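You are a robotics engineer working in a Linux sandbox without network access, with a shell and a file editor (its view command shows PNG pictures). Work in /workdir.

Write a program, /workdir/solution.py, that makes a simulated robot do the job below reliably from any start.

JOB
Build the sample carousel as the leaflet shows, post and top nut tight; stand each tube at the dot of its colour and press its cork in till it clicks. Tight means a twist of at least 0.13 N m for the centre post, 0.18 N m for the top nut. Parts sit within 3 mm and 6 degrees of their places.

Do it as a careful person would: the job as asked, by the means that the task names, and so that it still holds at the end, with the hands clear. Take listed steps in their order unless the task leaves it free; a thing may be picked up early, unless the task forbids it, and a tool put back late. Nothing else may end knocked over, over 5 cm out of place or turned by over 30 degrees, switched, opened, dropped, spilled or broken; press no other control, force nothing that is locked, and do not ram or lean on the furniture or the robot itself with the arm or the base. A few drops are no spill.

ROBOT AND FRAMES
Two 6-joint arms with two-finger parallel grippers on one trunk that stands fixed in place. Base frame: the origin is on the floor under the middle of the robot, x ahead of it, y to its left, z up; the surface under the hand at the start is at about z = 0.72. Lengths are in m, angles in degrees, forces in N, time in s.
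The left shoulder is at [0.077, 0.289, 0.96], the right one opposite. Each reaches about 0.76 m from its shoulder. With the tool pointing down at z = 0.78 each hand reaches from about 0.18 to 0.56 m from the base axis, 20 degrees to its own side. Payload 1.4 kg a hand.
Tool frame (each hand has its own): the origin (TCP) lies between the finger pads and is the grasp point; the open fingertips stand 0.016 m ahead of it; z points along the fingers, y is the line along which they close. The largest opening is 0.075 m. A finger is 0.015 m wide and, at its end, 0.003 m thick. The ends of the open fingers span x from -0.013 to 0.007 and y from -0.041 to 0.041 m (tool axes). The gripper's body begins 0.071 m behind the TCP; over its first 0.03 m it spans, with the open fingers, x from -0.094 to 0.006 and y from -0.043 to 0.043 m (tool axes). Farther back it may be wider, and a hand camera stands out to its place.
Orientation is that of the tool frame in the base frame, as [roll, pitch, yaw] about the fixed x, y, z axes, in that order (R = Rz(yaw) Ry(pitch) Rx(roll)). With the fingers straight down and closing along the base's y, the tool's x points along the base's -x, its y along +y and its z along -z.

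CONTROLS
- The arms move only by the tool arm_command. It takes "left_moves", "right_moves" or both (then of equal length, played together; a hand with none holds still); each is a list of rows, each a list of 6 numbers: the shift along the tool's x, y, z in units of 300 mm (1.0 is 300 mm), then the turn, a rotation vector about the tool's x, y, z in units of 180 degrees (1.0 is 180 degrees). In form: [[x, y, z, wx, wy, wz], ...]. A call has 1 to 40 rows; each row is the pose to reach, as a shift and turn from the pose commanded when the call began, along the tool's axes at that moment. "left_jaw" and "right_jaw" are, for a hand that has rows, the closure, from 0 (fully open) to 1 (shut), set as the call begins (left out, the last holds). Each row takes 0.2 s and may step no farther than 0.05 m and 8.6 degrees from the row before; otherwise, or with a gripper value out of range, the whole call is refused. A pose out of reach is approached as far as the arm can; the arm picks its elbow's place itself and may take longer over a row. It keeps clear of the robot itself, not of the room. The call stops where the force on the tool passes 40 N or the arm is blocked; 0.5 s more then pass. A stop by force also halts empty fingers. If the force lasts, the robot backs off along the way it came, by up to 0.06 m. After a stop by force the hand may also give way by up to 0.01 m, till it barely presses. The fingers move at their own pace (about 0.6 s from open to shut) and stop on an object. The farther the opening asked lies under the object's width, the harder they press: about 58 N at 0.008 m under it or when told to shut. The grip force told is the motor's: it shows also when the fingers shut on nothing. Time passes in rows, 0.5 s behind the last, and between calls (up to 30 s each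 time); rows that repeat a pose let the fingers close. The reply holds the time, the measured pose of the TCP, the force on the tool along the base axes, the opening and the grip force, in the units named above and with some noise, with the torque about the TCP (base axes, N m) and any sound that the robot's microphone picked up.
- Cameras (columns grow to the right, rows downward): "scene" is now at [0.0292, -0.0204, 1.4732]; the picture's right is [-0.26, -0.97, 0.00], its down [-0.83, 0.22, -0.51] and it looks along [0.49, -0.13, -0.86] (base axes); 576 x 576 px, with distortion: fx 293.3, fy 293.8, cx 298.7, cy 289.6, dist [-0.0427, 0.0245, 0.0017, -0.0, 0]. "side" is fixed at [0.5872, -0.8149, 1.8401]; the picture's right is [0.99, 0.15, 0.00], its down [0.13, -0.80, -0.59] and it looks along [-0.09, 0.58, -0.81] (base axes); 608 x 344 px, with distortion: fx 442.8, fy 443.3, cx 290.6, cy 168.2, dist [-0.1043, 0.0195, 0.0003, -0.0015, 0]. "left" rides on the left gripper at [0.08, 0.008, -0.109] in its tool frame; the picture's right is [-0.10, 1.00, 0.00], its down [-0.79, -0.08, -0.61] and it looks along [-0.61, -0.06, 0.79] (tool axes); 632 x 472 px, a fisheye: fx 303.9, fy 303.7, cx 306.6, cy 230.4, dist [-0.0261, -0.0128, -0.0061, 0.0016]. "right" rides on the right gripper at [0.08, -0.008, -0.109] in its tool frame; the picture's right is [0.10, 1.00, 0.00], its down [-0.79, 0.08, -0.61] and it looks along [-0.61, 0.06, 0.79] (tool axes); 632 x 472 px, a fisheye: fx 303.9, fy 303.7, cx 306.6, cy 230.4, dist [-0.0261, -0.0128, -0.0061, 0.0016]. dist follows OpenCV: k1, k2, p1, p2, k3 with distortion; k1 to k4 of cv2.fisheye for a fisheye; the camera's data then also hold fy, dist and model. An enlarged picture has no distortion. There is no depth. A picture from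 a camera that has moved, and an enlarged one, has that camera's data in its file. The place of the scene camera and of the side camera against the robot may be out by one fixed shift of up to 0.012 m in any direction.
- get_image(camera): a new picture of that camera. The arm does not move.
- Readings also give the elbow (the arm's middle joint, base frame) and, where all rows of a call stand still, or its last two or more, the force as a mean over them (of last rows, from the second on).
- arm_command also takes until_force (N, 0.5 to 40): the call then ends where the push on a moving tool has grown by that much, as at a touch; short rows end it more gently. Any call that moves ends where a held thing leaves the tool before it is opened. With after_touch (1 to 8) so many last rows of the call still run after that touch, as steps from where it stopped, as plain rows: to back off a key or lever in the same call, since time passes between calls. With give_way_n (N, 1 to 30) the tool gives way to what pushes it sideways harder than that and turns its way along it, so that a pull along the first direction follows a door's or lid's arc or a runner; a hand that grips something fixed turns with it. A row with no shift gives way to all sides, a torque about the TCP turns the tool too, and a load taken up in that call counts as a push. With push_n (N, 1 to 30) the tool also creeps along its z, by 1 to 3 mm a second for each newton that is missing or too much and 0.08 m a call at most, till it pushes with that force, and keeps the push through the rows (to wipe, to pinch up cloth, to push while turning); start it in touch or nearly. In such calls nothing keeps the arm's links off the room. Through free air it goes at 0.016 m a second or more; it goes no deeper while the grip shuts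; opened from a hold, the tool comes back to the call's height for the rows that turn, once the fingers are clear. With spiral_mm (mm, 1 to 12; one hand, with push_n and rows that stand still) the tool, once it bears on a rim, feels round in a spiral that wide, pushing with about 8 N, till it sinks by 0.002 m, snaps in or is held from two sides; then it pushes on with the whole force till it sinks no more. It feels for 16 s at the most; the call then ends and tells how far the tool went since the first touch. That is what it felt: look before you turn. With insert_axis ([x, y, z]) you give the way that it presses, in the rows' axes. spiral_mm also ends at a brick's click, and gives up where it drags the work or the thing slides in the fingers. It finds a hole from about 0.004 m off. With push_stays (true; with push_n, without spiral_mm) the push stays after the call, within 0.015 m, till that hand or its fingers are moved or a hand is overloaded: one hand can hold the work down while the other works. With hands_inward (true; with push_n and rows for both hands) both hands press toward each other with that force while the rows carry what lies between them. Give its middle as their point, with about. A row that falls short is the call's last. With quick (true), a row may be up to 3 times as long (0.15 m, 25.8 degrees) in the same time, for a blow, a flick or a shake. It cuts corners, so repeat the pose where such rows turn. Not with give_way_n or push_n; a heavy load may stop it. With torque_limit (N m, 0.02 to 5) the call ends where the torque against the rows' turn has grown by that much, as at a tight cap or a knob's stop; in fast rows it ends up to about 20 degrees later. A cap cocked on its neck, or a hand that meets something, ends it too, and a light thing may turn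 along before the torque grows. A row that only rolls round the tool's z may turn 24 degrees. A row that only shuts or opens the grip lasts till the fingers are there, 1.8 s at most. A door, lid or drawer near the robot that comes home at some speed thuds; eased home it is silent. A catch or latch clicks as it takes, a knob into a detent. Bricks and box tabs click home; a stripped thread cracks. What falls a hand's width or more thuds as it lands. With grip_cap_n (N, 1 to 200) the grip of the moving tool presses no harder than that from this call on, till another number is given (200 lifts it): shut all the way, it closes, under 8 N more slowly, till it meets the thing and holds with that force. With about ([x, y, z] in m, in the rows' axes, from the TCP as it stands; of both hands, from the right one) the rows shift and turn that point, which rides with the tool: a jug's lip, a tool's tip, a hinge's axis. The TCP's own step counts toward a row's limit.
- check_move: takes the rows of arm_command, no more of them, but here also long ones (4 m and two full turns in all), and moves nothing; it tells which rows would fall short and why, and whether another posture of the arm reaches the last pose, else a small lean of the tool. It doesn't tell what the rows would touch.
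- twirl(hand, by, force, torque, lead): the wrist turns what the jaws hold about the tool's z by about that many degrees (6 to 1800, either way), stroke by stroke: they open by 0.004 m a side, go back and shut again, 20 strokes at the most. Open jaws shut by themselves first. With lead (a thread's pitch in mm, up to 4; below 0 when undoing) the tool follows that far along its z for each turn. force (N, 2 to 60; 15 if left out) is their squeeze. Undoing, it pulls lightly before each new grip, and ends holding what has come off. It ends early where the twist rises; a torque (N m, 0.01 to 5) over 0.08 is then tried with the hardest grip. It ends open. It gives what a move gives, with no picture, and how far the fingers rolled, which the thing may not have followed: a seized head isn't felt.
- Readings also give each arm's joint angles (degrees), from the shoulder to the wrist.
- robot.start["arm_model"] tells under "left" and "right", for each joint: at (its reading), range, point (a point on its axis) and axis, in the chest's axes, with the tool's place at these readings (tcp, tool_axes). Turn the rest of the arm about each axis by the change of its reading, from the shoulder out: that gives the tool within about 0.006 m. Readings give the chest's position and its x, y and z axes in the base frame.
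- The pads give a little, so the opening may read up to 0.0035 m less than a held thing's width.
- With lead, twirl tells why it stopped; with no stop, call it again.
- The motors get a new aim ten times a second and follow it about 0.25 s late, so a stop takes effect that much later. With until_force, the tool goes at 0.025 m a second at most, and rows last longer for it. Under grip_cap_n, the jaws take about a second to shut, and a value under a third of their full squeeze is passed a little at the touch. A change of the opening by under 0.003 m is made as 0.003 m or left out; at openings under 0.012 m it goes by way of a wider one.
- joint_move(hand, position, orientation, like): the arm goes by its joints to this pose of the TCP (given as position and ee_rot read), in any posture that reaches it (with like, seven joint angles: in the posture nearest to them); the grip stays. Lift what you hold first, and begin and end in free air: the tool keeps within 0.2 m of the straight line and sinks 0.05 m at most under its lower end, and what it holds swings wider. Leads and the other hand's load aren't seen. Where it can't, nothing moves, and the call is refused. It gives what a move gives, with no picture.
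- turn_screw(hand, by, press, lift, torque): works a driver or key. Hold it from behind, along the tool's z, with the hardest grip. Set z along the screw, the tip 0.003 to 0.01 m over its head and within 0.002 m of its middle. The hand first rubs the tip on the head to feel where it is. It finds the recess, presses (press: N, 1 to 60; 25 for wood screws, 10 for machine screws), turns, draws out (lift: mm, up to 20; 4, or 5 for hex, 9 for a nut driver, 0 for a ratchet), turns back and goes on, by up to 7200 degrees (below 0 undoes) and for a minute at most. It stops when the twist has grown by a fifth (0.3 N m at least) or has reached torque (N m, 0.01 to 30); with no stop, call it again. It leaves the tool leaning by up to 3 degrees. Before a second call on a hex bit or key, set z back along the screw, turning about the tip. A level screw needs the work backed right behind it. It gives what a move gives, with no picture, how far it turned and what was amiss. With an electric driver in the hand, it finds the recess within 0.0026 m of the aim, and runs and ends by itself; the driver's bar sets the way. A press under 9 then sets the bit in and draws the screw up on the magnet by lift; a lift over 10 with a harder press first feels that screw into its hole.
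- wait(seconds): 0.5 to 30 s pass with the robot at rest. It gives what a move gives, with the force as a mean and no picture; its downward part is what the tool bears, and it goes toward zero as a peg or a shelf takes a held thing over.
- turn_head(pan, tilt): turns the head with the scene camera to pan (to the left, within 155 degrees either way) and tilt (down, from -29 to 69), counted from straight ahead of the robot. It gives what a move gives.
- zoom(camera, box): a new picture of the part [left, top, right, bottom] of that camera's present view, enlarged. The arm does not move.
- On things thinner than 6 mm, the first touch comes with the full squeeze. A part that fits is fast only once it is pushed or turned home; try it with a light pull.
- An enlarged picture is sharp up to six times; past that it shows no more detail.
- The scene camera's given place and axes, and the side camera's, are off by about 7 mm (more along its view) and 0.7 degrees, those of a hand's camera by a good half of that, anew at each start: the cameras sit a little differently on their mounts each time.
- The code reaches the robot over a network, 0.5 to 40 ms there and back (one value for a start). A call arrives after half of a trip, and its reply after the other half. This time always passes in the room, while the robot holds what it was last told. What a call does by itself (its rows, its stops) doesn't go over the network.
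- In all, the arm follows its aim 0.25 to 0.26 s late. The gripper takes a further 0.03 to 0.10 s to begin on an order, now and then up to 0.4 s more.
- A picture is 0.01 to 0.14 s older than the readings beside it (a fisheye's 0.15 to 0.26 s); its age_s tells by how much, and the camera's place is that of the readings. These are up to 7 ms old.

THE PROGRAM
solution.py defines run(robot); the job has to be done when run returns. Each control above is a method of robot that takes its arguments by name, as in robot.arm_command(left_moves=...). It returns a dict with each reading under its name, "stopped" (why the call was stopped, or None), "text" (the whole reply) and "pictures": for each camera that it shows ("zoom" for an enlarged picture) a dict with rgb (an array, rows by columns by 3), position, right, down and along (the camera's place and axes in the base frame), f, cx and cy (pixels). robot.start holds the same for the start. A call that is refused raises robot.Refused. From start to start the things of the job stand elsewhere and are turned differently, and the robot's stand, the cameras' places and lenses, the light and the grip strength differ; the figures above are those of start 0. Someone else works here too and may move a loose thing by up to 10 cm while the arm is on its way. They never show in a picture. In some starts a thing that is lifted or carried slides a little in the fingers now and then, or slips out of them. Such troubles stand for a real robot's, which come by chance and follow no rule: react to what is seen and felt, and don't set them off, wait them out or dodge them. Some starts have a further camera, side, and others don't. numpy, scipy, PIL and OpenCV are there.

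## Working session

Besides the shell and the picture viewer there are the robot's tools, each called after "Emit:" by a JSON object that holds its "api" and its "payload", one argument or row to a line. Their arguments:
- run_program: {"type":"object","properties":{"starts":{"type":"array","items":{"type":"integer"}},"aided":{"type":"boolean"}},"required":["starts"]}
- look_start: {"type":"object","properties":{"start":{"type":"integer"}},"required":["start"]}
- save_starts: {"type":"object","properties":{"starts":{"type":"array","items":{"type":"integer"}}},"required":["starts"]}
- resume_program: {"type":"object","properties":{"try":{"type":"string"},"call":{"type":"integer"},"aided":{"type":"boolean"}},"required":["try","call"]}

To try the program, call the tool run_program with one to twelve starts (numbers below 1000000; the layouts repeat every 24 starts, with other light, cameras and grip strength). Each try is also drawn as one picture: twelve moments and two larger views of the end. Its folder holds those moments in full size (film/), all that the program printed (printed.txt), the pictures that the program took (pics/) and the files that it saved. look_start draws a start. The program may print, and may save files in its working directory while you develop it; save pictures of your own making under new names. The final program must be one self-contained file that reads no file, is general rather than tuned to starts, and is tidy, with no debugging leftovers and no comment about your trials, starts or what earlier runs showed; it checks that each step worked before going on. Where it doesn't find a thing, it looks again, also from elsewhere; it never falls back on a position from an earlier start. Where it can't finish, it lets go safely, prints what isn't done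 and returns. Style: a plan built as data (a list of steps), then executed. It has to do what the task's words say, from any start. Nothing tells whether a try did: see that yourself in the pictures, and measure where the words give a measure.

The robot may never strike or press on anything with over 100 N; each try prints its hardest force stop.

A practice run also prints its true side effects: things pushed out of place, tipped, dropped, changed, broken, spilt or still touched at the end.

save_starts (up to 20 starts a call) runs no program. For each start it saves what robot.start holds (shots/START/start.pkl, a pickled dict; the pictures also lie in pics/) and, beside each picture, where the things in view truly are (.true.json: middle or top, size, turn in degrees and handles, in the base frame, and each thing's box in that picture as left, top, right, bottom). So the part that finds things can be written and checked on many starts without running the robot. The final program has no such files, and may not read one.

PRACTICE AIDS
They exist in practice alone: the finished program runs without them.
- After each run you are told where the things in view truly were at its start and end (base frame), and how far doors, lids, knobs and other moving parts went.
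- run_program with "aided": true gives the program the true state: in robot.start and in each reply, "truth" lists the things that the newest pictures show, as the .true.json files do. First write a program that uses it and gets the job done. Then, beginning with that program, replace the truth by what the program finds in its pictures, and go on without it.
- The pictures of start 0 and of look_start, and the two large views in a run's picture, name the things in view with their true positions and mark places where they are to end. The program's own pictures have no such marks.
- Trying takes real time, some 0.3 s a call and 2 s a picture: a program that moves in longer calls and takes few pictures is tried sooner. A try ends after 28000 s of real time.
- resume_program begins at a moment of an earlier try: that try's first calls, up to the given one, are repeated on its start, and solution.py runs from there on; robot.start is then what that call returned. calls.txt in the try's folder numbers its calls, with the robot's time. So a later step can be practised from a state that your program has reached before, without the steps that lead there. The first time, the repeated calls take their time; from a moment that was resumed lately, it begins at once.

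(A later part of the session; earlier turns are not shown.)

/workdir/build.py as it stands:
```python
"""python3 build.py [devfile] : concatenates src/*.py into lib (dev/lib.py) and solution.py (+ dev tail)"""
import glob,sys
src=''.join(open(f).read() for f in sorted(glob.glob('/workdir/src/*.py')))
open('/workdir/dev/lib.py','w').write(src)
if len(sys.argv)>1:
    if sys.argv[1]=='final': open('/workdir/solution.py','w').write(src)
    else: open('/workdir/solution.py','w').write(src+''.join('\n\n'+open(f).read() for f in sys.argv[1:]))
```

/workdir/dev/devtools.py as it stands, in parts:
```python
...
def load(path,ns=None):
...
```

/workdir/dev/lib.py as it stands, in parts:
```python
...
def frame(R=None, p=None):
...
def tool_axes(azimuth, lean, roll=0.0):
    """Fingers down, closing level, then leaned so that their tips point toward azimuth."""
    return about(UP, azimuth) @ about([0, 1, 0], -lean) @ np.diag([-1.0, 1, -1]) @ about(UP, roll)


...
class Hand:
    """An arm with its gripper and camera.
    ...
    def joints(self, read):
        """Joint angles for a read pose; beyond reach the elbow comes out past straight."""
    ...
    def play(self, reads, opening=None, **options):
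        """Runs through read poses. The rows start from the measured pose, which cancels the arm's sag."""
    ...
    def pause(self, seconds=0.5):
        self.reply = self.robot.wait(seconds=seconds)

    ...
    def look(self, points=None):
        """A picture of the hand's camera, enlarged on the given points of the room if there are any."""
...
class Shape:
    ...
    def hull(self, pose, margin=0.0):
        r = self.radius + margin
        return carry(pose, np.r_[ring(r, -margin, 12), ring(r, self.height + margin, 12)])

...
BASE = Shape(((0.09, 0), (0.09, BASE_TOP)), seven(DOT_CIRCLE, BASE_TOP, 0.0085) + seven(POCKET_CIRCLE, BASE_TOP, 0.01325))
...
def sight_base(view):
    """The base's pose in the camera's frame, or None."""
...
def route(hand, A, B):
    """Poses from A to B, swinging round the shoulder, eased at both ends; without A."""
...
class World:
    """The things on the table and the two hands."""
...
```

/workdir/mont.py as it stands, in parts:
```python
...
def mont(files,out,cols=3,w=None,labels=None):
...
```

Emit:
{"api": "run_program", "payload": {
  "starts": [0,1,2,3,4,5,6,7,8,9,10,11]
}}

```text
start 0: the program ran to its end; ended at 99 s after 58 calls; force stops 0; side effects: none; picture: runs/008_start0/film.png
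truly, at the start (base frame, m): carousel base middle [0.472, -0.131, 0.736], turned -135.0 degrees; tube disc middle [0.252, -0.338, 0.729], turned -111.0 degrees; mint tube middle [0.681, 0.015, 0.771], turned -135.0 degrees; chamomile tube middle [0.66, 0.073, 0.771], turned -135.0 degrees; hibiscus tube middle [0.717, 0.05, 0.771], turned -135.0 degrees; lavender tube middle [0.555, 0.161, 0.767], turned 76.0 degrees; marigold tube middle [0.762, 0.201, 0.767], turned -159.0 degrees; cornflower tube middle [0.646, -0.02, 0.771], turned -135.0 degrees; rose tube middle [0.598, 0.063, 0.767], turned 114.0 degrees; centre post middle [0.429, -0.287, 0.731], turned -93.0 degrees; top nut middle [0.368, -0.043, 0.737], turned 107.0 degrees; cork middle [0.584, 0.118, 0.733], turned -125.0 degrees; cork middle [0.514, 0.097, 0.733], turned 130.0 degrees; cork middle [0.515, 0.01, 0.733], turned -151.0 degrees; cork middle [0.402, 0.054, 0.733], turned -63.0 degrees; cork middle [0.36, -0.232, 0.733], turned -50.0 degrees
truly, at the end (base frame, m): carousel base middle [0.472, -0.131, 0.736], turned -135.0 degrees; tube disc middle [0.252, -0.338, 0.729], turned -111.0 degrees; mint tube middle [0.681, 0.015, 0.771], turned -135.0 degrees; chamomile tube middle [0.66, 0.073, 0.771], turned -135.0 degrees; hibiscus tube middle [0.717, 0.05, 0.771], turned -135.0 degrees; lavender tube middle [0.555, 0.161, 0.767], turned 76.0 degrees; marigold tube middle [0.762, 0.201, 0.767], turned -159.0 degrees; cornflower tube middle [0.646, -0.02, 0.771], turned -135.0 degrees; rose tube middle [0.598, 0.063, 0.767], turned 114.0 degrees; centre post middle [0.429, -0.287, 0.731], turned -93.0 degrees; top nut middle [0.368, -0.043, 0.737], turned 107.0 degrees; cork middle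 [0.584, 0.118, 0.733], turned -125.0 degrees; cork middle [0.514, 0.097, 0.733], turned 130.0 degrees; cork middle [0.515, 0.01, 0.733], turned -151.0 degrees; cork middle [0.402, 0.054, 0.733], turned -63.0 degrees; cork middle [0.36, -0.232, 0.733], turned -50.0 degrees
base [ 0.468 -0.14   0.72 ] 133.6 miss 3.9 t 98.7 149

start 1: the program ran to its end; ended at 92 s after 58 calls; force stops 0; side effects: none; picture: runs/008_start1/film.png
truly, at the start (base frame, m): carousel base middle [0.494, 0.028, 0.736], turned -46.0 degrees; tube disc middle [0.28, -0.166, 0.729], turned -117.0 degrees; mint tube middle [0.653, 0.139, 0.771], turned -135.0 degrees; chamomile tube middle [0.585, 0.276, 0.767], turned -91.0 degrees; hibiscus tube middle [0.735, 0.159, 0.767], turned -42.0 degrees; lavender tube middle [0.645, 0.263, 0.767], turned -138.0 degrees; marigold tube middle [0.796, 0.283, 0.767], turned 121.0 degrees; cornflower tube middle [0.617, 0.104, 0.771], turned -135.0 degrees; rose tube middle [0.533, 0.22, 0.767], turned -14.0 degrees; centre post middle [0.385, 0.111, 0.731], turned -112.0 degrees; top nut middle [0.393, -0.077, 0.737], turned 129.0 degrees; cork middle [0.529, 0.315, 0.733], turned -37.0 degrees; cork middle [0.459, 0.233, 0.733], turned -97.0 degrees; cork middle [0.423, 0.185, 0.733], turned -139.0 degrees; cork middle [0.344, 0.164, 0.733], turned -101.0 degrees; cork middle [0.311, 0.061, 0.733], turned -125.0 degrees
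truly, at the end (base frame, m): carousel base middle [0.494, 0.028, 0.736], turned -46.0 degrees; tube disc middle [0.28, -0.166, 0.729], turned -117.0 degrees; mint tube middle [0.653, 0.139, 0.771], turned -135.0 degrees; chamomile tube middle [0.585, 0.276, 0.767], turned -91.0 degrees; hibiscus tube middle [0.735, 0.159, 0.767], turned -42.0 degrees; lavender tube middle [0.645, 0.263, 0.767], turned -138.0 degrees; marigold tube middle [0.796, 0.283, 0.767], turned 121.0 degrees; cornflower tube middle [0.617, 0.104, 0.771], turned -135.0 degrees; rose tube middle [0.533, 0.22, 0.767], turned -14.0 degrees; centre post middle [0.385, 0.111, 0.731], turned -112.0 degrees; top nut middle [0.393, -0.077, 0.737], turned 129.0 degrees; cork middle [0.529, 0.315, 0.733], turned -37.0 degrees; cork middle [0.459, 0.233, 0.733], turned -97.0 degrees; cork middle [0.423, 0.185, 0.733], turned -139.0 degrees; cork middle [0.344, 0.164, 0.733], turned -101.0 degrees; cork middle [0.311, 0.061, 0.733], turned -125.0 degrees
base [0.4943 0.0213 0.72  ] -136.9 miss 4.5 t 91.6 142

start 2: the program ran to its end; ended at 97 s after 58 calls; force stops 0; side effects: room door lever is still touched; picture: runs/008_start2/film.png
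truly, at the start (base frame, m): carousel base middle [0.525, -0.05, 0.736], turned -90.0 degrees; tube disc middle [0.513, -0.352, 0.729], turned -100.0 degrees; mint tube middle [0.578, 0.139, 0.771], turned -88.0 degrees; chamomile tube middle [0.452, 0.197, 0.767], turned -138.0 degrees; hibiscus tube middle [0.576, 0.189, 0.771], turned -88.0 degrees; lavender tube middle [0.442, 0.308, 0.767], turned -22.0 degrees; marigold tube middle [0.538, 0.355, 0.767], turned -162.0 degrees; cornflower tube middle [0.579, 0.089, 0.771], turned -88.0 degrees; rose tube middle [0.431, 0.108, 0.767], turned 122.0 degrees; centre post middle [0.455, -0.204, 0.731], turned 148.0 degrees; top nut middle [0.546, -0.211, 0.737], turned 136.0 degrees; cork middle [0.399, 0.237, 0.733], turned 71.0 degrees; cork middle [0.379, 0.117, 0.733], turned 90.0 degrees; cork middle [0.357, 0.034, 0.733], turned -22.0 degrees; cork middle [0.398, -0.035, 0.733], turned -74.0 degrees; cork middle [0.38, -0.093, 0.733], turned 92.0 degrees
truly, at the end (base frame, m): carousel base middle [0.525, -0.05, 0.736], turned -90.0 degrees; tube disc middle [0.513, -0.352, 0.729], turned -100.0 degrees; mint tube middle [0.578, 0.139, 0.771], turned -88.0 degrees; chamomile tube middle [0.452, 0.197, 0.767], turned -138.0 degrees; hibiscus tube middle [0.576, 0.189, 0.771], turned -88.0 degrees; lavender tube middle [0.442, 0.308, 0.767], turned -22.0 degrees; marigold tube middle [0.538, 0.355, 0.767], turned -162.0 degrees; cornflower tube middle [0.579, 0.089, 0.771], turned -88.0 degrees; rose tube middle [0.431, 0.108, 0.767], turned 122.0 degrees; centre post middle [0.455, -0.204, 0.731], turned 148.0 degrees; top nut middle [0.546, -0.211, 0.737], turned 136.0 degrees; cork middle [0.399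, 0.237, 0.733], turned 71.0 degrees; cork middle [0.379, 0.117, 0.733], turned 90.0 degrees; cork middle [0.357, 0.034, 0.733], turned -22.0 degrees; cork middle [0.398, -0.035, 0.733], turned -74.0 degrees; cork middle [0.38, -0.093, 0.733], turned 92.0 degrees
base [ 0.5291 -0.0496  0.72  ] -179.9 miss 1.9 t 96.6 136

start 3: the program ran to its end; ended at 98 s after 58 calls; force stops 0; side effects: none; picture: runs/008_start3/film.png
truly, at the start (base frame, m): carousel base middle [0.475, 0.0, 0.736], turned -90.0 degrees; tube disc middle [0.445, -0.307, 0.729], turned -85.0 degrees; mint tube middle [0.555, 0.181, 0.767], turned -81.0 degrees; chamomile tube middle [0.405, 0.213, 0.767], turned 2.0 degrees; hibiscus tube middle [0.554, 0.249, 0.767], turned -69.0 degrees; lavender tube middle [0.457, 0.285, 0.771], turned -90.0 degrees; marigold tube middle [0.522, 0.384, 0.767], turned 128.0 degrees; cornflower tube middle [0.525, 0.125, 0.767], turned 72.0 degrees; rose tube middle [0.457, 0.185, 0.771], turned -90.0 degrees; centre post middle [0.5, -0.156, 0.731], turned -128.0 degrees; top nut middle [0.429, -0.168, 0.737], turned 13.0 degrees; cork middle [0.353, 0.269, 0.733], turned -139.0 degrees; cork middle [0.345, 0.181, 0.733], turned -176.0 degrees; cork middle [0.335, 0.124, 0.733], turned -167.0 degrees; cork middle [0.325, 0.053, 0.733], turned 13.0 degrees; cork middle [0.341, -0.047, 0.733], turned 174.0 degrees
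truly, at the end (base frame, m): carousel base middle [0.475, 0.0, 0.736], turned -90.0 degrees; tube disc middle [0.445, -0.307, 0.729], turned -85.0 degrees; mint tube middle [0.555, 0.181, 0.767], turned -81.0 degrees; chamomile tube middle [0.405, 0.213, 0.767], turned 2.0 degrees; hibiscus tube middle [0.554, 0.249, 0.767], turned -69.0 degrees; lavender tube middle [0.457, 0.285, 0.771], turned -90.0 degrees; marigold tube middle [0.522, 0.384, 0.767], turned 128.0 degrees; cornflower tube middle [0.525, 0.125, 0.767], turned 72.0 degrees; rose tube middle [0.457, 0.185, 0.771], turned -90.0 degrees; centre post middle [0.5, -0.156, 0.731], turned -128.0 degrees; top nut middle [0.429, -0.168, 0.737], turned 13.0 degrees; cork middle [0.353, 0.269, 0.733], turned -139.0 degrees; cork middle [0.345, 0.181, 0.733], turned -176.0 degrees; cork middle [0.335, 0.124, 0.733], turned -167.0 degrees; cork middle [0.325, 0.053, 0.733], turned 13.0 degrees; cork middle [0.341, -0.047, 0.733], turned 174.0 degrees
base [ 0.4701 -0.0121  0.72  ] 178.2 miss 26.3 t 97.9 149

start 4: the program ran to its end; ended at 91 s after 58 calls; force stops 0; side effects: none; picture: runs/008_start4/film.png
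truly, at the start (base frame, m): carousel base middle [0.45, -0.01, 0.736], turned -135.0 degrees; tube disc middle [0.234, -0.207, 0.729], turned -141.0 degrees; mint tube middle [0.617, 0.104, 0.771], turned -135.0 degrees; chamomile tube middle [0.595, 0.161, 0.771], turned -135.0 degrees; hibiscus tube middle [0.653, 0.139, 0.771], turned -135.0 degrees; lavender tube middle [0.527, 0.215, 0.767], turned 174.0 degrees; marigold tube middle [0.738, 0.217, 0.767], turned -74.0 degrees; cornflower tube middle [0.582, 0.069, 0.771], turned -135.0 degrees; rose tube middle [0.462, 0.149, 0.767], turned 42.0 degrees; centre post middle [0.371, -0.174, 0.731], turned -86.0 degrees; top nut middle [0.299, -0.076, 0.737], turned -161.0 degrees; cork middle [0.462, 0.246, 0.733], turned 79.0 degrees; cork middle [0.424, 0.197, 0.733], turned 61.0 degrees; cork middle [0.348, 0.081, 0.733], turned -93.0 degrees; cork middle [0.29, 0.106, 0.733], turned 165.0 degrees; cork middle [0.293, 0.015, 0.733], turned 113.0 degrees
truly, at the end (base frame, m): carousel base middle [0.45, -0.01, 0.736], turned -135.0 degrees; tube disc middle [0.234, -0.207, 0.729], turned -141.0 degrees; mint tube middle [0.617, 0.104, 0.771], turned -135.0 degrees; chamomile tube middle [0.595, 0.161, 0.771], turned -135.0 degrees; hibiscus tube middle [0.653, 0.139, 0.771], turned -135.0 degrees; lavender tube middle [0.527, 0.215, 0.767], turned 174.0 degrees; marigold tube middle [0.738, 0.217, 0.767], turned -74.0 degrees; cornflower tube middle [0.582, 0.069, 0.771], turned -135.0 degrees; rose tube middle [0.462, 0.149, 0.767], turned 42.0 degrees; centre post middle [0.371, -0.174, 0.731], turned -86.0 degrees; top nut middle [0.299, -0.076, 0.737], turned -161.0 degrees; cork middle [0.462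, 0.246, 0.733], turned 79.0 degrees; cork middle [0.424, 0.197, 0.733], turned 61.0 degrees; cork middle [0.348, 0.081, 0.733], turned -93.0 degrees; cork middle [0.29, 0.106, 0.733], turned 165.0 degrees; cork middle [0.293, 0.015, 0.733], turned 113.0 degrees
base [ 0.4579 -0.0195  0.72  ] 133.7 miss 4.0 t 91.3 135

start 5: the program ran to its end; ended at 99 s after 58 calls; force stops 0; side effects: none; picture: runs/008_start5/film.png
truly, at the start (base frame, m): carousel base middle [0.442, -0.159, 0.736], turned -135.0 degrees; tube disc middle [0.232, -0.363, 0.729], turned -140.0 degrees; mint tube middle [0.608, -0.014, 0.771], turned -143.0 degrees; chamomile tube middle [0.508, 0.063, 0.767], turned -178.0 degrees; hibiscus tube middle [0.648, 0.017, 0.771], turned -143.0 degrees; lavender tube middle [0.533, 0.142, 0.767], turned 51.0 degrees; marigold tube middle [0.688, 0.047, 0.771], turned -143.0 degrees; cornflower tube middle [0.62, -0.091, 0.767], turned -133.0 degrees; rose tube middle [0.554, 0.016, 0.771], turned -143.0 degrees; centre post middle [0.359, -0.292, 0.731], turned -130.0 degrees; top nut middle [0.32, -0.253, 0.737], turned -69.0 degrees; cork middle [0.412, 0.076, 0.733], turned -51.0 degrees; cork middle [0.395, -0.014, 0.733], turned -74.0 degrees; cork middle [0.334, 0.003, 0.733], turned -37.0 degrees; cork middle [0.354, -0.049, 0.733], turned -125.0 degrees; cork middle [0.299, -0.077, 0.733], turned -162.0 degrees
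truly, at the end (base frame, m): carousel base middle [0.442, -0.159, 0.736], turned -135.0 degrees; tube disc middle [0.232, -0.363, 0.729], turned -140.0 degrees; mint tube middle [0.608, -0.014, 0.771], turned -143.0 degrees; chamomile tube middle [0.508, 0.063, 0.767], turned -178.0 degrees; hibiscus tube middle [0.648, 0.017, 0.771], turned -143.0 degrees; lavender tube middle [0.533, 0.142, 0.767], turned 51.0 degrees; marigold tube middle [0.688, 0.047, 0.771], turned -143.0 degrees; cornflower tube middle [0.62, -0.091, 0.767], turned -133.0 degrees; rose tube middle [0.554, 0.016, 0.771], turned -143.0 degrees; centre post middle [0.359, -0.292, 0.731], turned -130.0 degrees; top nut middle [0.32, -0.253, 0.737], turned -69.0 degrees; cork middle [0.412, 0.076, 0.733], turned -51.0 degrees; cork middle [0.395, -0.014, 0.733], turned -74.0 degrees; cork middle [0.334, 0.003, 0.733], turned -37.0 degrees; cork middle [0.354, -0.049, 0.733], turned -125.0 degrees; cork middle [0.299, -0.077, 0.733], turned -162.0 degrees
base [ 0.4405 -0.1623  0.72  ] 134.9 miss 41.5 t 99.5 130

start 6: the program ran to its end; ended at 90 s after 58 calls; force stops 0; side effects: none; picture: runs/008_start6/film.png
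truly, at the start (base frame, m): carousel base middle [0.425, -0.05, 0.736], turned -90.0 degrees; tube disc middle [0.425, -0.336, 0.729], turned -101.0 degrees; mint tube middle [0.488, 0.175, 0.771], turned -87.0 degrees; chamomile tube middle [0.36, 0.124, 0.767], turned -65.0 degrees; hibiscus tube middle [0.485, 0.225, 0.771], turned -87.0 degrees; lavender tube middle [0.367, 0.311, 0.767], turned -89.0 degrees; marigold tube middle [0.298, 0.297, 0.767], turned -116.0 degrees; cornflower tube middle [0.49, 0.125, 0.771], turned -87.0 degrees; rose tube middle [0.433, 0.147, 0.771], turned -87.0 degrees; centre post middle [0.475, -0.195, 0.731], turned -22.0 degrees; top nut middle [0.289, -0.119, 0.737], turned -80.0 degrees; cork middle [0.264, 0.238, 0.733], turned 136.0 degrees; cork middle [0.296, 0.09, 0.733], turned 124.0 degrees; cork middle [0.35, 0.076, 0.733], turned -180.0 degrees; cork middle [0.282, 0.002, 0.733], turned -87.0 degrees; cork middle [0.272, -0.066, 0.733], turned -121.0 degrees
truly, at the end (base frame, m): carousel base middle [0.425, -0.05, 0.736], turned -90.0 degrees; tube disc middle [0.425, -0.336, 0.729], turned -101.0 degrees; mint tube middle [0.488, 0.175, 0.771], turned -87.0 degrees; chamomile tube middle [0.36, 0.124, 0.767], turned -65.0 degrees; hibiscus tube middle [0.485, 0.225, 0.771], turned -87.0 degrees; lavender tube middle [0.367, 0.311, 0.767], turned -89.0 degrees; marigold tube middle [0.298, 0.297, 0.767], turned -116.0 degrees; cornflower tube middle [0.49, 0.125, 0.771], turned -87.0 degrees; rose tube middle [0.433, 0.147, 0.771], turned -87.0 degrees; centre post middle [0.475, -0.195, 0.731], turned -22.0 degrees; top nut middle [0.289, -0.119, 0.737], turned -80.0 degrees; cork middle [0.264,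 0.238, 0.733], turned 136.0 degrees; cork middle [0.296, 0.09, 0.733], turned 124.0 degrees; cork middle [0.35, 0.076, 0.733], turned -180.0 degrees; cork middle [0.282, 0.002, 0.733], turned -87.0 degrees; cork middle [0.272, -0.066, 0.733], turned -121.0 degrees
base [ 0.4216 -0.048   0.72  ] 179.8 miss 2.3 t 89.8 119

start 7: the program ran to its end; ended at 93 s after 58 calls; force stops 0; side effects: none; picture: runs/008_start7/film.png
truly, at the start (base frame, m): carousel base middle [0.425, -0.05, 0.736], turned -90.0 degrees; tube disc middle [0.403, -0.34, 0.729], turned -76.0 degrees; mint tube middle [0.463, 0.16, 0.771], turned -90.0 degrees; chamomile tube middle [0.323, 0.224, 0.767], turned 13.0 degrees; hibiscus tube middle [0.501, 0.203, 0.767], turned 157.0 degrees; lavender tube middle [0.381, 0.345, 0.767], turned 8.0 degrees; marigold tube middle [0.439, 0.363, 0.767], turned 145.0 degrees; cornflower tube middle [0.463, 0.11, 0.771], turned -90.0 degrees; rose tube middle [0.301, 0.058, 0.767], turned 109.0 degrees; centre post middle [0.425, -0.2, 0.731], turned -62.0 degrees; top nut middle [0.365, -0.211, 0.737], turned -73.0 degrees; cork middle [0.265, 0.128, 0.733], turned 24.0 degrees; cork middle [0.349, 0.075, 0.733], turned -1.0 degrees; cork middle [0.262, 0.003, 0.733], turned 111.0 degrees; cork middle [0.299, -0.05, 0.733], turned -84.0 degrees; cork middle [0.251, -0.138, 0.733], turned 15.0 degrees
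truly, at the end (base frame, m): carousel base middle [0.425, -0.05, 0.736], turned -90.0 degrees; tube disc middle [0.403, -0.34, 0.729], turned -76.0 degrees; mint tube middle [0.463, 0.16, 0.771], turned -90.0 degrees; chamomile tube middle [0.323, 0.224, 0.767], turned 13.0 degrees; hibiscus tube middle [0.501, 0.203, 0.767], turned 157.0 degrees; lavender tube middle [0.381, 0.345, 0.767], turned 8.0 degrees; marigold tube middle [0.439, 0.363, 0.767], turned 145.0 degrees; cornflower tube middle [0.463, 0.11, 0.771], turned -90.0 degrees; rose tube middle [0.301, 0.058, 0.767], turned 109.0 degrees; centre post middle [0.425, -0.2, 0.731], turned -62.0 degrees; top nut middle [0.365, -0.211, 0.737], turned -73.0 degrees; cork middle [0.265, 0.128, 0.733], turned 24.0 degrees; cork middle [0.349, 0.075, 0.733], turned -1.0 degrees; cork middle [0.262, 0.003, 0.733], turned 111.0 degrees; cork middle [0.299, -0.05, 0.733], turned -84.0 degrees; cork middle [0.251, -0.138, 0.733], turned 15.0 degrees
base [ 0.4154 -0.0466  0.72  ] -179.4 miss 3.2 t 92.6 135

start 8: the program ran to its end; ended at 94 s after 58 calls; force stops 0; side effects: none; picture: runs/008_start8/film.png
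truly, at the start (base frame, m): carousel base middle [0.477, -0.053, 0.736], turned -135.0 degrees; tube disc middle [0.238, -0.262, 0.729], turned -143.0 degrees; mint tube middle [0.672, 0.036, 0.767], turned -145.0 degrees; chamomile tube middle [0.595, 0.191, 0.767], turned -125.0 degrees; hibiscus tube middle [0.708, 0.074, 0.767], turned -102.0 degrees; lavender tube middle [0.566, 0.236, 0.767], turned 122.0 degrees; marigold tube middle [0.738, 0.224, 0.767], turned 89.0 degrees; cornflower tube middle [0.617, 0.033, 0.771], turned -135.0 degrees; rose tube middle [0.595, 0.091, 0.771], turned -135.0 degrees; centre post middle [0.407, -0.17, 0.731], turned 98.0 degrees; top nut middle [0.314, -0.114, 0.737], turned 140.0 degrees; cork middle [0.449, 0.175, 0.733], turned 151.0 degrees; cork middle [0.509, 0.157, 0.733], turned -95.0 degrees; cork middle [0.419, 0.099, 0.733], turned -179.0 degrees; cork middle [0.355, 0.081, 0.733], turned 99.0 degrees; cork middle [0.301, 0.013, 0.733], turned 31.0 degrees
truly, at the end (base frame, m): carousel base middle [0.477, -0.053, 0.736], turned -135.0 degrees; tube disc middle [0.238, -0.262, 0.729], turned -143.0 degrees; mint tube middle [0.672, 0.036, 0.767], turned -145.0 degrees; chamomile tube middle [0.595, 0.191, 0.767], turned -125.0 degrees; hibiscus tube middle [0.708, 0.074, 0.767], turned -102.0 degrees; lavender tube middle [0.566, 0.236, 0.767], turned 122.0 degrees; marigold tube middle [0.738, 0.224, 0.767], turned 89.0 degrees; cornflower tube middle [0.617, 0.033, 0.771], turned -135.0 degrees; rose tube middle [0.595, 0.091, 0.771], turned -135.0 degrees; centre post middle [0.407, -0.17, 0.731], turned 98.0 degrees; top nut middle [0.314, -0.114, 0.737], turned 140.0 degrees; cork middle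 [0.449, 0.175, 0.733], turned 151.0 degrees; cork middle [0.509, 0.157, 0.733], turned -95.0 degrees; cork middle [0.419, 0.099, 0.733], turned -179.0 degrees; cork middle [0.355, 0.081, 0.733], turned 99.0 degrees; cork middle [0.301, 0.013, 0.733], turned 31.0 degrees
base [ 0.4702 -0.0591  0.72  ] 133.9 miss 3.9 t 94.1 142

start 9: the program ran to its end; ended at 76 s after 58 calls; force stops 0; side effects: none; picture: runs/008_start9/film.png
truly, at the start (base frame, m): carousel base middle [0.375, 0.15, 0.736], turned -90.0 degrees; tube disc middle [0.372, -0.122, 0.729], turned -94.0 degrees; mint tube middle [0.413, 0.36, 0.771], turned -90.0 degrees; chamomile tube middle [0.357, 0.385, 0.771], turned -90.0 degrees; hibiscus tube middle [0.413, 0.41, 0.771], turned -90.0 degrees; lavender tube middle [0.347, 0.513, 0.767], turned -82.0 degrees; marigold tube middle [0.288, 0.583, 0.767], turned -95.0 degrees; cornflower tube middle [0.413, 0.31, 0.771], turned -90.0 degrees; rose tube middle [0.357, 0.335, 0.771], turned -90.0 degrees; centre post middle [0.436, 0.011, 0.731], turned -139.0 degrees; top nut middle [0.336, 0.023, 0.737], turned -91.0 degrees; cork middle [0.286, 0.323, 0.733], turned 76.0 degrees; cork middle [0.297, 0.27, 0.733], turned 8.0 degrees; cork middle [0.209, 0.289, 0.733], turned -24.0 degrees; cork middle [0.241, 0.228, 0.733], turned -94.0 degrees; cork middle [0.248, 0.137, 0.733], turned -113.0 degrees
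truly, at the end (base frame, m): carousel base middle [0.375, 0.15, 0.736], turned -90.0 degrees; tube disc middle [0.372, -0.122, 0.729], turned -94.0 degrees; mint tube middle [0.413, 0.36, 0.771], turned -90.0 degrees; chamomile tube middle [0.357, 0.385, 0.771], turned -90.0 degrees; hibiscus tube middle [0.413, 0.41, 0.771], turned -90.0 degrees; lavender tube middle [0.347, 0.513, 0.767], turned -82.0 degrees; marigold tube middle [0.288, 0.583, 0.767], turned -95.0 degrees; cornflower tube middle [0.413, 0.31, 0.771], turned -90.0 degrees; rose tube middle [0.357, 0.335, 0.771], turned -90.0 degrees; centre post middle [0.436, 0.011, 0.731], turned -139.0 degrees; top nut middle [0.336, 0.023, 0.737], turned -91.0 degrees; cork middle [0.286, 0.323, 0.733], turned 76.0 degrees; cork middle [0.297, 0.27, 0.733], turned 8.0 degrees; cork middle [0.209, 0.289, 0.733], turned -24.0 degrees; cork middle [0.241, 0.228, 0.733], turned -94.0 degrees; cork middle [0.248, 0.137, 0.733], turned -113.0 degrees
base [0.3674 0.148  0.72  ] 179.7 miss 2.2 t 76.2 130

start 10: the program ran to its end; ended at 38 s after 22 calls; force stops 0; side effects: none; picture: runs/008_start10/film.png
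truly, at the start (base frame, m): carousel base middle [0.525, -0.05, 0.736], turned -90.0 degrees; tube disc middle [0.502, -0.351, 0.729], turned -89.0 degrees; mint tube middle [0.576, 0.162, 0.771], turned -97.0 degrees; chamomile tube middle [0.523, 0.193, 0.771], turned -97.0 degrees; hibiscus tube middle [0.581, 0.212, 0.771], turned -97.0 degrees; lavender tube middle [0.454, 0.221, 0.767], turned 130.0 degrees; marigold tube middle [0.587, 0.261, 0.771], turned -97.0 degrees; cornflower tube middle [0.593, 0.075, 0.767], turned 106.0 degrees; rose tube middle [0.517, 0.144, 0.771], turned -97.0 degrees; centre post middle [0.599, -0.179, 0.758], turned -83.0 degrees; top nut middle [0.503, -0.212, 0.737], turned 140.0 degrees; cork middle [0.359, 0.152, 0.733], turned -140.0 degrees; cork middle [0.44, 0.116, 0.733], turned 6.0 degrees; cork middle [0.367, 0.063, 0.733], turned 85.0 degrees; cork middle [0.356, -0.034, 0.733], turned -78.0 degrees; cork middle [0.389, -0.136, 0.733], turned -179.0 degrees
truly, at the end (base frame, m): carousel base middle [0.525, -0.05, 0.736], turned -90.0 degrees; tube disc middle [0.502, -0.351, 0.729], turned -89.0 degrees; mint tube middle [0.576, 0.162, 0.771], turned -97.0 degrees; chamomile tube middle [0.523, 0.193, 0.771], turned -97.0 degrees; hibiscus tube middle [0.581, 0.212, 0.771], turned -97.0 degrees; lavender tube middle [0.454, 0.221, 0.767], turned 130.0 degrees; marigold tube middle [0.587, 0.261, 0.771], turned -97.0 degrees; cornflower tube middle [0.593, 0.075, 0.767], turned 106.0 degrees; rose tube middle [0.517, 0.144, 0.771], turned -97.0 degrees; centre post middle [0.599, -0.179, 0.758], turned -83.0 degrees; top nut middle [0.503, -0.212, 0.737], turned 140.0 degrees; cork middle [0.359, 0.152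, 0.733], turned -140.0 degrees; cork middle [0.44, 0.116, 0.733], turned 6.0 degrees; cork middle [0.367, 0.063, 0.733], turned 85.0 degrees; cork middle [0.356, -0.034, 0.733], turned -78.0 degrees; cork middle [0.389, -0.136, 0.733], turned -179.0 degrees
Traceback (most recent call last):
  File "solution.py", line 888, in run
    W.travel(h,T); keep(h.look(),'survey')
    ~~~~~~~~^^^^^
  File "solution.py", line 841, in travel
    raise Trouble(f"no free way for the {hand.side} hand")
<run_path>.Trouble: no free way for the left hand

start 11: the program ran to its end; ended at 95 s after 58 calls; force stops 0; side effects: none; picture: runs/008_start11/film.png
truly, at the start (base frame, m): carousel base middle [0.467, -0.135, 0.736], turned -134.0 degrees; tube disc middle [0.273, -0.301, 0.729], turned -136.0 degrees; mint tube middle [0.653, -0.002, 0.771], turned -135.0 degrees; chamomile tube middle [0.631, 0.055, 0.771], turned -135.0 degrees; hibiscus tube middle [0.728, 0.023, 0.767], turned -110.0 degrees; lavender tube middle [0.544, 0.185, 0.767], turned -77.0 degrees; marigold tube middle [0.651, 0.171, 0.767], turned -22.0 degrees; cornflower tube middle [0.617, -0.037, 0.771], turned -135.0 degrees; rose tube middle [0.572, 0.052, 0.767], turned 15.0 degrees; centre post middle [0.364, -0.224, 0.731], turned -69.0 degrees; top nut middle [0.409, 0.014, 0.737], turned 30.0 degrees; cork middle [0.598, 0.147, 0.733], turned -138.0 degrees; cork middle [0.494, 0.055, 0.733], turned -156.0 degrees; cork middle [0.429, 0.089, 0.733], turned 31.0 degrees; cork middle [0.353, -0.017, 0.733], turned 110.0 degrees; cork middle [0.279, -0.075, 0.733], turned -128.0 degrees
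truly, at the end (base frame, m): carousel base middle [0.467, -0.135, 0.736], turned -134.0 degrees; tube disc middle [0.273, -0.301, 0.729], turned -136.0 degrees; mint tube middle [0.653, -0.002, 0.771], turned -135.0 degrees; chamomile tube middle [0.631, 0.055, 0.771], turned -135.0 degrees; hibiscus tube middle [0.728, 0.023, 0.767], turned -110.0 degrees; lavender tube middle [0.544, 0.185, 0.767], turned -77.0 degrees; marigold tube middle [0.651, 0.171, 0.767], turned -22.0 degrees; cornflower tube middle [0.617, -0.037, 0.771], turned -135.0 degrees; rose tube middle [0.572, 0.052, 0.767], turned 15.0 degrees; centre post middle [0.364, -0.224, 0.731], turned -69.0 degrees; top nut middle [0.409, 0.014, 0.737], turned 30.0 degrees; cork middle [0.598, 0.147, 0.733], turned -138.0 degrees; cork middle [0.494, 0.055, 0.733], turned -156.0 degrees; cork middle [0.429, 0.089, 0.733], turned 31.0 degrees; cork middle [0.353, -0.017, 0.733], turned 110.0 degrees; cork middle [0.279, -0.075, 0.733], turned -128.0 degrees
base [ 0.4507 -0.1364  0.72  ] 135.9 miss 15.7 t 95.2 150
```

```bash
cd /workdir; cat runs/008_start5/dev.log | cut -c1-110; grep -h miss runs/008_start3/dev.log runs/008_start11/dev.log | awk '$NF>6' | cut -c1-110 | awk 'NR==1||NR==12'; ls runs/008_start2/ runs/008_start2/film | head -30
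```

```text
left 0 51 [ 0.35 -0.15  0.92] pred [ 12.8 -33.2   3.2  -3.9  -4.1   1.4] miss 0.1
left 1 38 [ 0.4  -0.    0.93] pred [ 5.2  8.3 -6.5  0.5 -0.9 -0.1] miss 0.2
left 2 38 [ 0.45 -0.01  0.94] pred [ 0.7 -0.8 -1.5  0.2  0.3  0.1] miss 1.0
left 3 38 [ 0.43 -0.11  0.93] pred [ 39.1  -3.1 -39.1  -0.4  -4.6  -0.1] miss 26.8
left 4 50 [ 0.26 -0.12  0.94] pred [ 12.    5.3 -19.1   1.5   0.1  -0.4] miss 29.9
left 5 48 [ 0.26 -0.1   0.93] pred [-12.9  -9.5  19.5  -0.3   2.   -0.7] miss 35.7
left 6 51 [ 0.37 -0.15  0.93] pred [21.4 10.4 -6.6  0.4 -3.9 -0.2] miss 37.0
left 7 53 [ 0.32 -0.04  0.94] pred [-17.4   6.4  25.1   0.3   4.5  -0.2] miss 41.5
right 0 89 [ 0.41 -0.14  0.94] pred [  3.1 -19.4   1.   -0.8   0.3  -1.5] miss 41.5
right 1 86 [ 0.31 -0.28  0.93] pred [-0.8 -1.4 -0.6 -0.   0.2 -0.1] miss 41.5
right 2 86 [ 0.27 -0.15  0.94] pred [ 1.1 -2.7 -0.1 -0.1 -0.1  0.1] miss 41.5
right 3 87 [ 0.26 -0.17  0.93] pred [-0.3  0.2  0.7  0.1  0.   0. ] miss 41.5
right 4 87 [ 0.31 -0.04  0.93] pred [ 0.1  1.  -0.2  0.1 -0.   0. ] miss 41.5
right 5 87 [ 0.3  -0.26  0.94] pred [ 1.   0.4 -0.3 -0.1 -0.2  0.1] miss 41.5
right 6 87 [ 0.4  -0.12  0.99] pred [ 0.3 -1.6 -0.3 -0.  -0.   0.1] miss 41.5
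right 7 87 [ 0.31 -0.28  0.93] pred [-0.5  0.5 -0.2  0.   0.1 -0.1] miss 41.5
right 7 71 [ 0.44 -0.01  0.94] pred [-15.2  -7.9  12.4  -1.4   2.1  -0.4] miss 26.3
runs/008_start2/:
calls.txt
dev.log
film
film.png
log.pkl
pics
printed.txt
solution.py

runs/008_start2/film:
00_0s.png
01_9s.png
02_24s.png
03_30s.png
04_35s.png
05_43s.png
06_56s.png
07_66s.png
08_73s.png
09_80s.png
10_92s.png
11_97s.png
```

View /workdir/runs/008_start2/film.png

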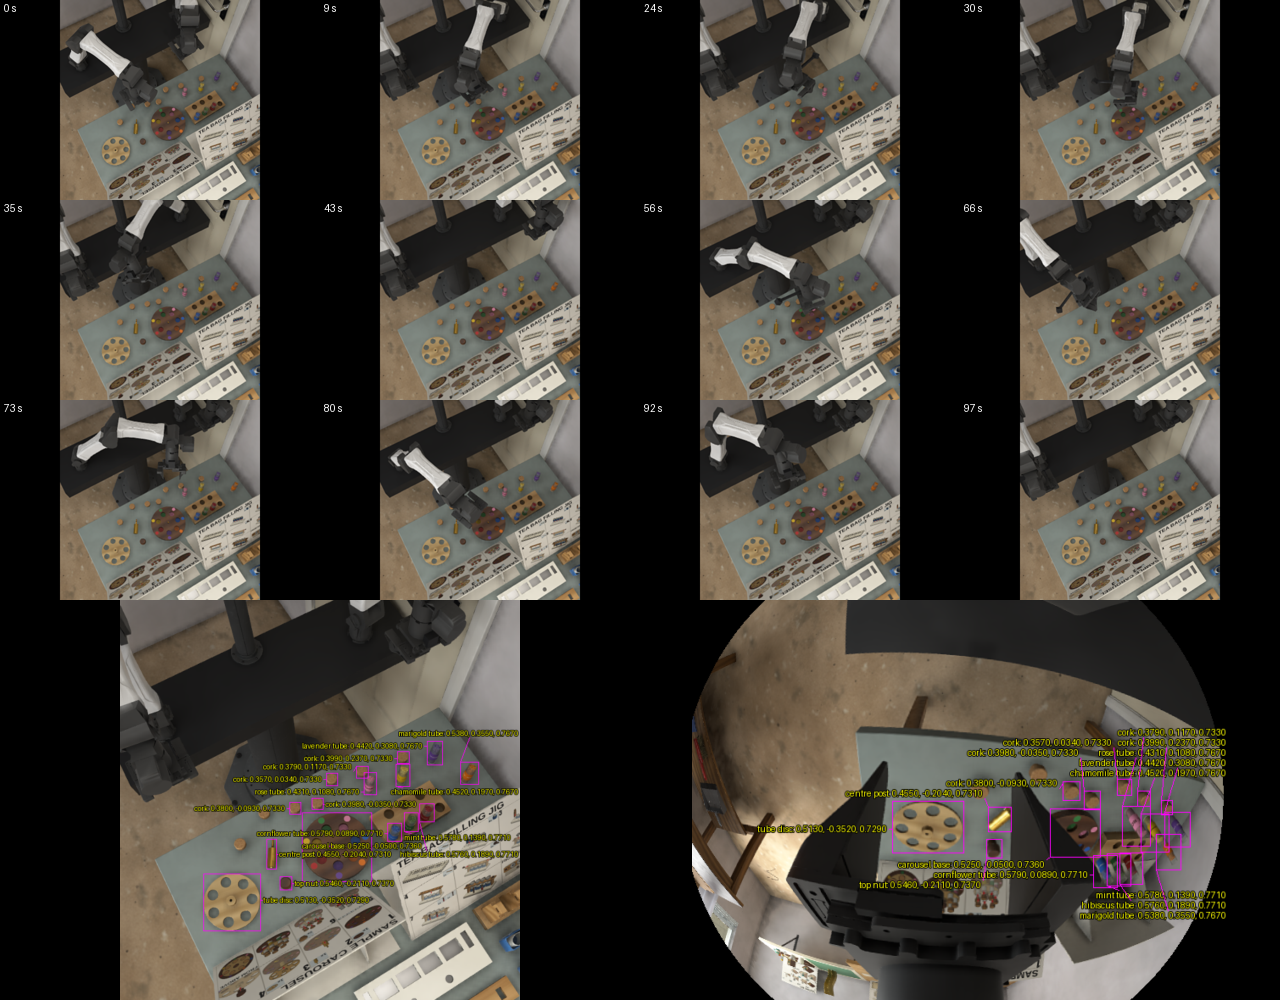

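```bash
cd /workdir; python3 - <<'E'
import sys; sys.path.insert(0,'dev')
from devtools import *; from mont import mont
a=load('runs/008_start2/log.pkl'); b=load('runs/008_start5/log.pkl')
ims=[cv2.imread('shots/2/pics/000_side.png'),cv2.imread('runs/008_start2/film/11_97s.png'),cv2.imread('shots/2/pics/000_scene.png')]
ims+=[b['views'][i][1].rgb[...,::-1] for i in (3,4,6)]
mont(ims,'v/a.png',3,520)
E
sed -n 8,12p runs/008_start5/calls.txt | cut -c1-200
```

```text
8 16.6 s zoom
9 21.6 s arm_command
10 21.7 s zoom
11 28.6 s arm_command
12 28.6 s zoom
```

View /workdir/v/a.png

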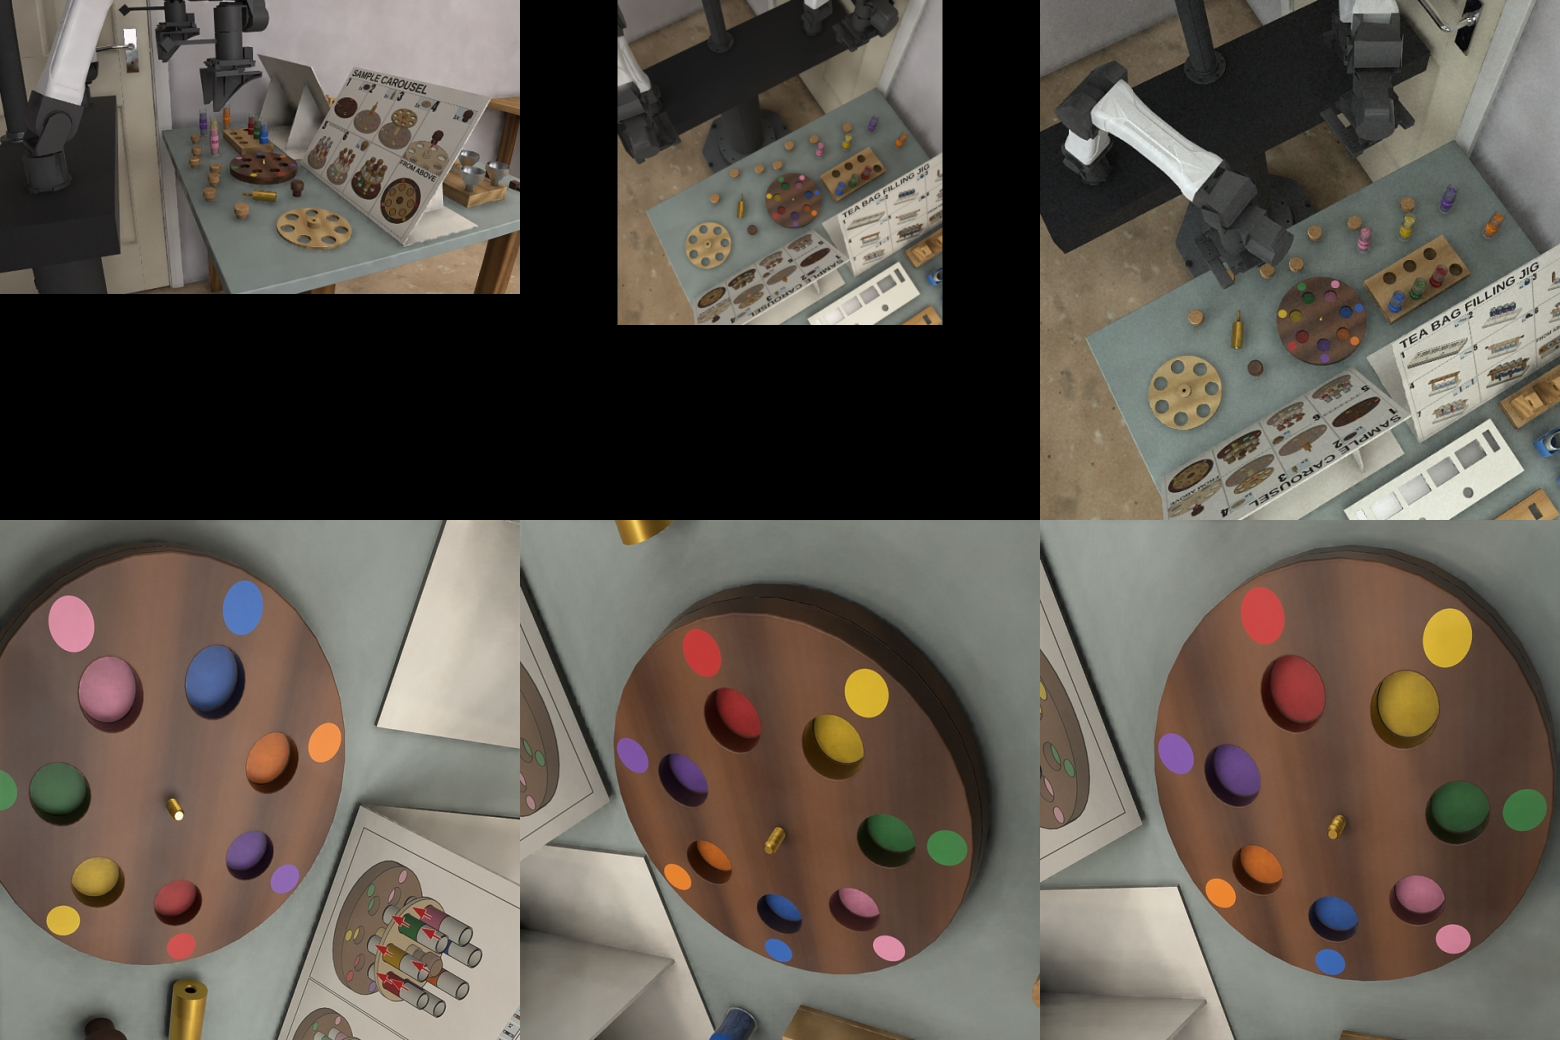

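```bash
cd /workdir; python3 - <<'E'
import sys; sys.path.insert(0,'dev')
from devtools import *; from lib import *
for s in (5,3,11):
    b=load(f'runs/008_start{s}/log.pkl')
    class R: start=b['start']
    H={k:Hand(R,k) for k in ('left','right')}
    for side,read,seen in b['sight']:
        if (s,side) not in ((5,'left'),(3,'right'),(11,'left'),(11,'right')): continue
        B=read@H[side].mount@seen
        print(s,side,H[side].joints(read).round(),B[:3,3].round(3),(B[:2,2]*57.3).round(1))
E
```

```text
5 left [ 62.  52.  45.  63. 112.  47.] [ 0.461 -0.131  0.723] [-0.1 -5.7]
5 left [ 40.  13. 109.  26.  74. -75.] [ 0.441 -0.138  0.696] [ 1.4 -4.5]
5 left [28. 42. 63. 59. 58. -6.] [ 0.44  -0.144  0.704] [ 2.1 -3.8]
5 left [ 50.  61.  26.  81.  85. -70.] [ 0.425 -0.107  0.681] [ 3.7 -8.5]
5 left [ 68.  30.  77.  51. 127.  98.] [ 0.465 -0.119  0.72 ] [-0.5 -6.2]
5 left [ 74.  45.  60.  61. 126.   7.] [ 0.464 -0.139  0.729] [-1.2 -5.7]
5 left [ 52.  60.  29.  81. 106.  88.] [ 0.435 -0.101  0.698] [ 3.  -8.7]
5 left [ 45.  15. 104.  26.  89.  44.] [ 0.473 -0.156  0.731] [-1.2 -2.5]
3 right [28. 34. 70. 57. 81. 24.] [0.483 0.022 0.739] [-3.5 -3.6]
3 right [ 22.  -9. 132.  19.  67. -80.] [0.483 0.013 0.751] [-4.3 -1.8]
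3 right [ 63.   7. 110.  38. 124. 108.] [0.464 0.035 0.739] [-0.7 -3.8]
3 right [ 40.  40.  46.  81.  89. -48.] [0.482 0.03  0.738] [-2.3 -3.7]
3 right [ 69.  45.  55.  76. 128.  40.] [0.459 0.034 0.724] [ 0.6 -3.8]
3 right [ 15.  -3. 123.  25.  63.  14.] [0.484 0.011 0.748] [-4.4 -1.8]
3 right [ 61.  -3. 125.  23. 115. -15.] [0.465 0.032 0.743] [-1.2 -3.3]
3 right [38. 53. 35. 79. 92. 19.] [0.494 0.034 0.749] [-4.3 -5.3]
11 left [ 57.  52.  46.  62. 113.  47.] [ 0.461 -0.172  0.734] [-1.1  5.4]
11 left [ 37.   8. 115.  18.  69. -73.] [ 0.472 -0.161  0.749] [-2.8  3.8]
11 left [25. 33. 76. 46. 54. -7.] [ 0.476 -0.156  0.738] [-3.3  3. ]
11 left [ 59.   8. 112.  18. 107.  75.] [ 0.461 -0.175  0.748] [-1.1  5.4]
11 left [ 74.  35.  75.  46. 124.  10.] [ 0.451 -0.174  0.732] [0.2 5.6]
11 left [ 46.  36.  57.  63.  81. -71.] [ 0.473 -0.168  0.74 ] [-2.1  4.4]
11 left [ 52.  53.  38.  70. 102.  92.] [ 0.469 -0.177  0.741] [-2.2  5.8]
11 left [41. 50. 31. 76. 80. 25.] [ 0.482 -0.177  0.751] [-3.4  5.4]
11 right [30. 39. 62. 75. 99. 17.] [ 0.476 -0.123  0.727] [-2.7 -2.4]
11 right [  4. -28. 143.  29.  66. -81.] [ 0.478 -0.131  0.745] [-2.7 -1.2]
11 right [ 42. -26. 140.  30. 114.  83.] [ 0.466 -0.12   0.739] [-1.9 -3.2]
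11 right [ -7. -18. 135.  31.  60.   9.] [ 0.478 -0.143  0.737] [-2.8 -0.3]
11 right [ 59.  25.  87.  70. 129.  99.] [ 0.459 -0.114  0.723] [-1.3 -3.7]
11 right [ 54. -15. 133.  31. 120.  -5.] [ 0.466 -0.111  0.738] [-1.4 -4. ]
11 right [24. 20. 76. 73. 95. 92.] [ 0.475 -0.125  0.73 ] [-2.7 -2. ]
11 right [ 27.  20.  77.  70.  90. -44.] [ 0.482 -0.116  0.732] [-2.6 -2.6]
```

```bash
cd /workdir; cat > dev/x1.py <<'E'
import pickle, time, sys, traceback
sys.path.insert(0,'/workdir/dev')
from devtools import *
def run(robot):
    hands=[Hand(robot,s) for s in ('left','right')]; W=World(hands)
    if 'start2' in os.getcwd():
        h=hands[0]; h.look()
        return
    b=load('/workdir/runs/008_start5/log.pkl',globals()); h=hands[0]
    for k in hands: k.play(route(k,k.read,frame(tool_axes(0,0),[0.22,k.sign*0.33,0.98])))
    B=b['base']; S=b['sight']
    for i in (2,3,4,6):
        h.play(route(h,h.read,S[i][1])+[S[i][1]])
        for n in range(3):
            v=h.look(BASE.hull(B,0.04)); s=sight_base(v); P=v.told@s
            print(i,n,h.reply['left_joint angles'],P[:3,3].round(4),(P[:2,2]*57.3).round(2))
            h.pause(0.5)
E
python3 build.py dev/x1.py
```

```text
(no output)
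```

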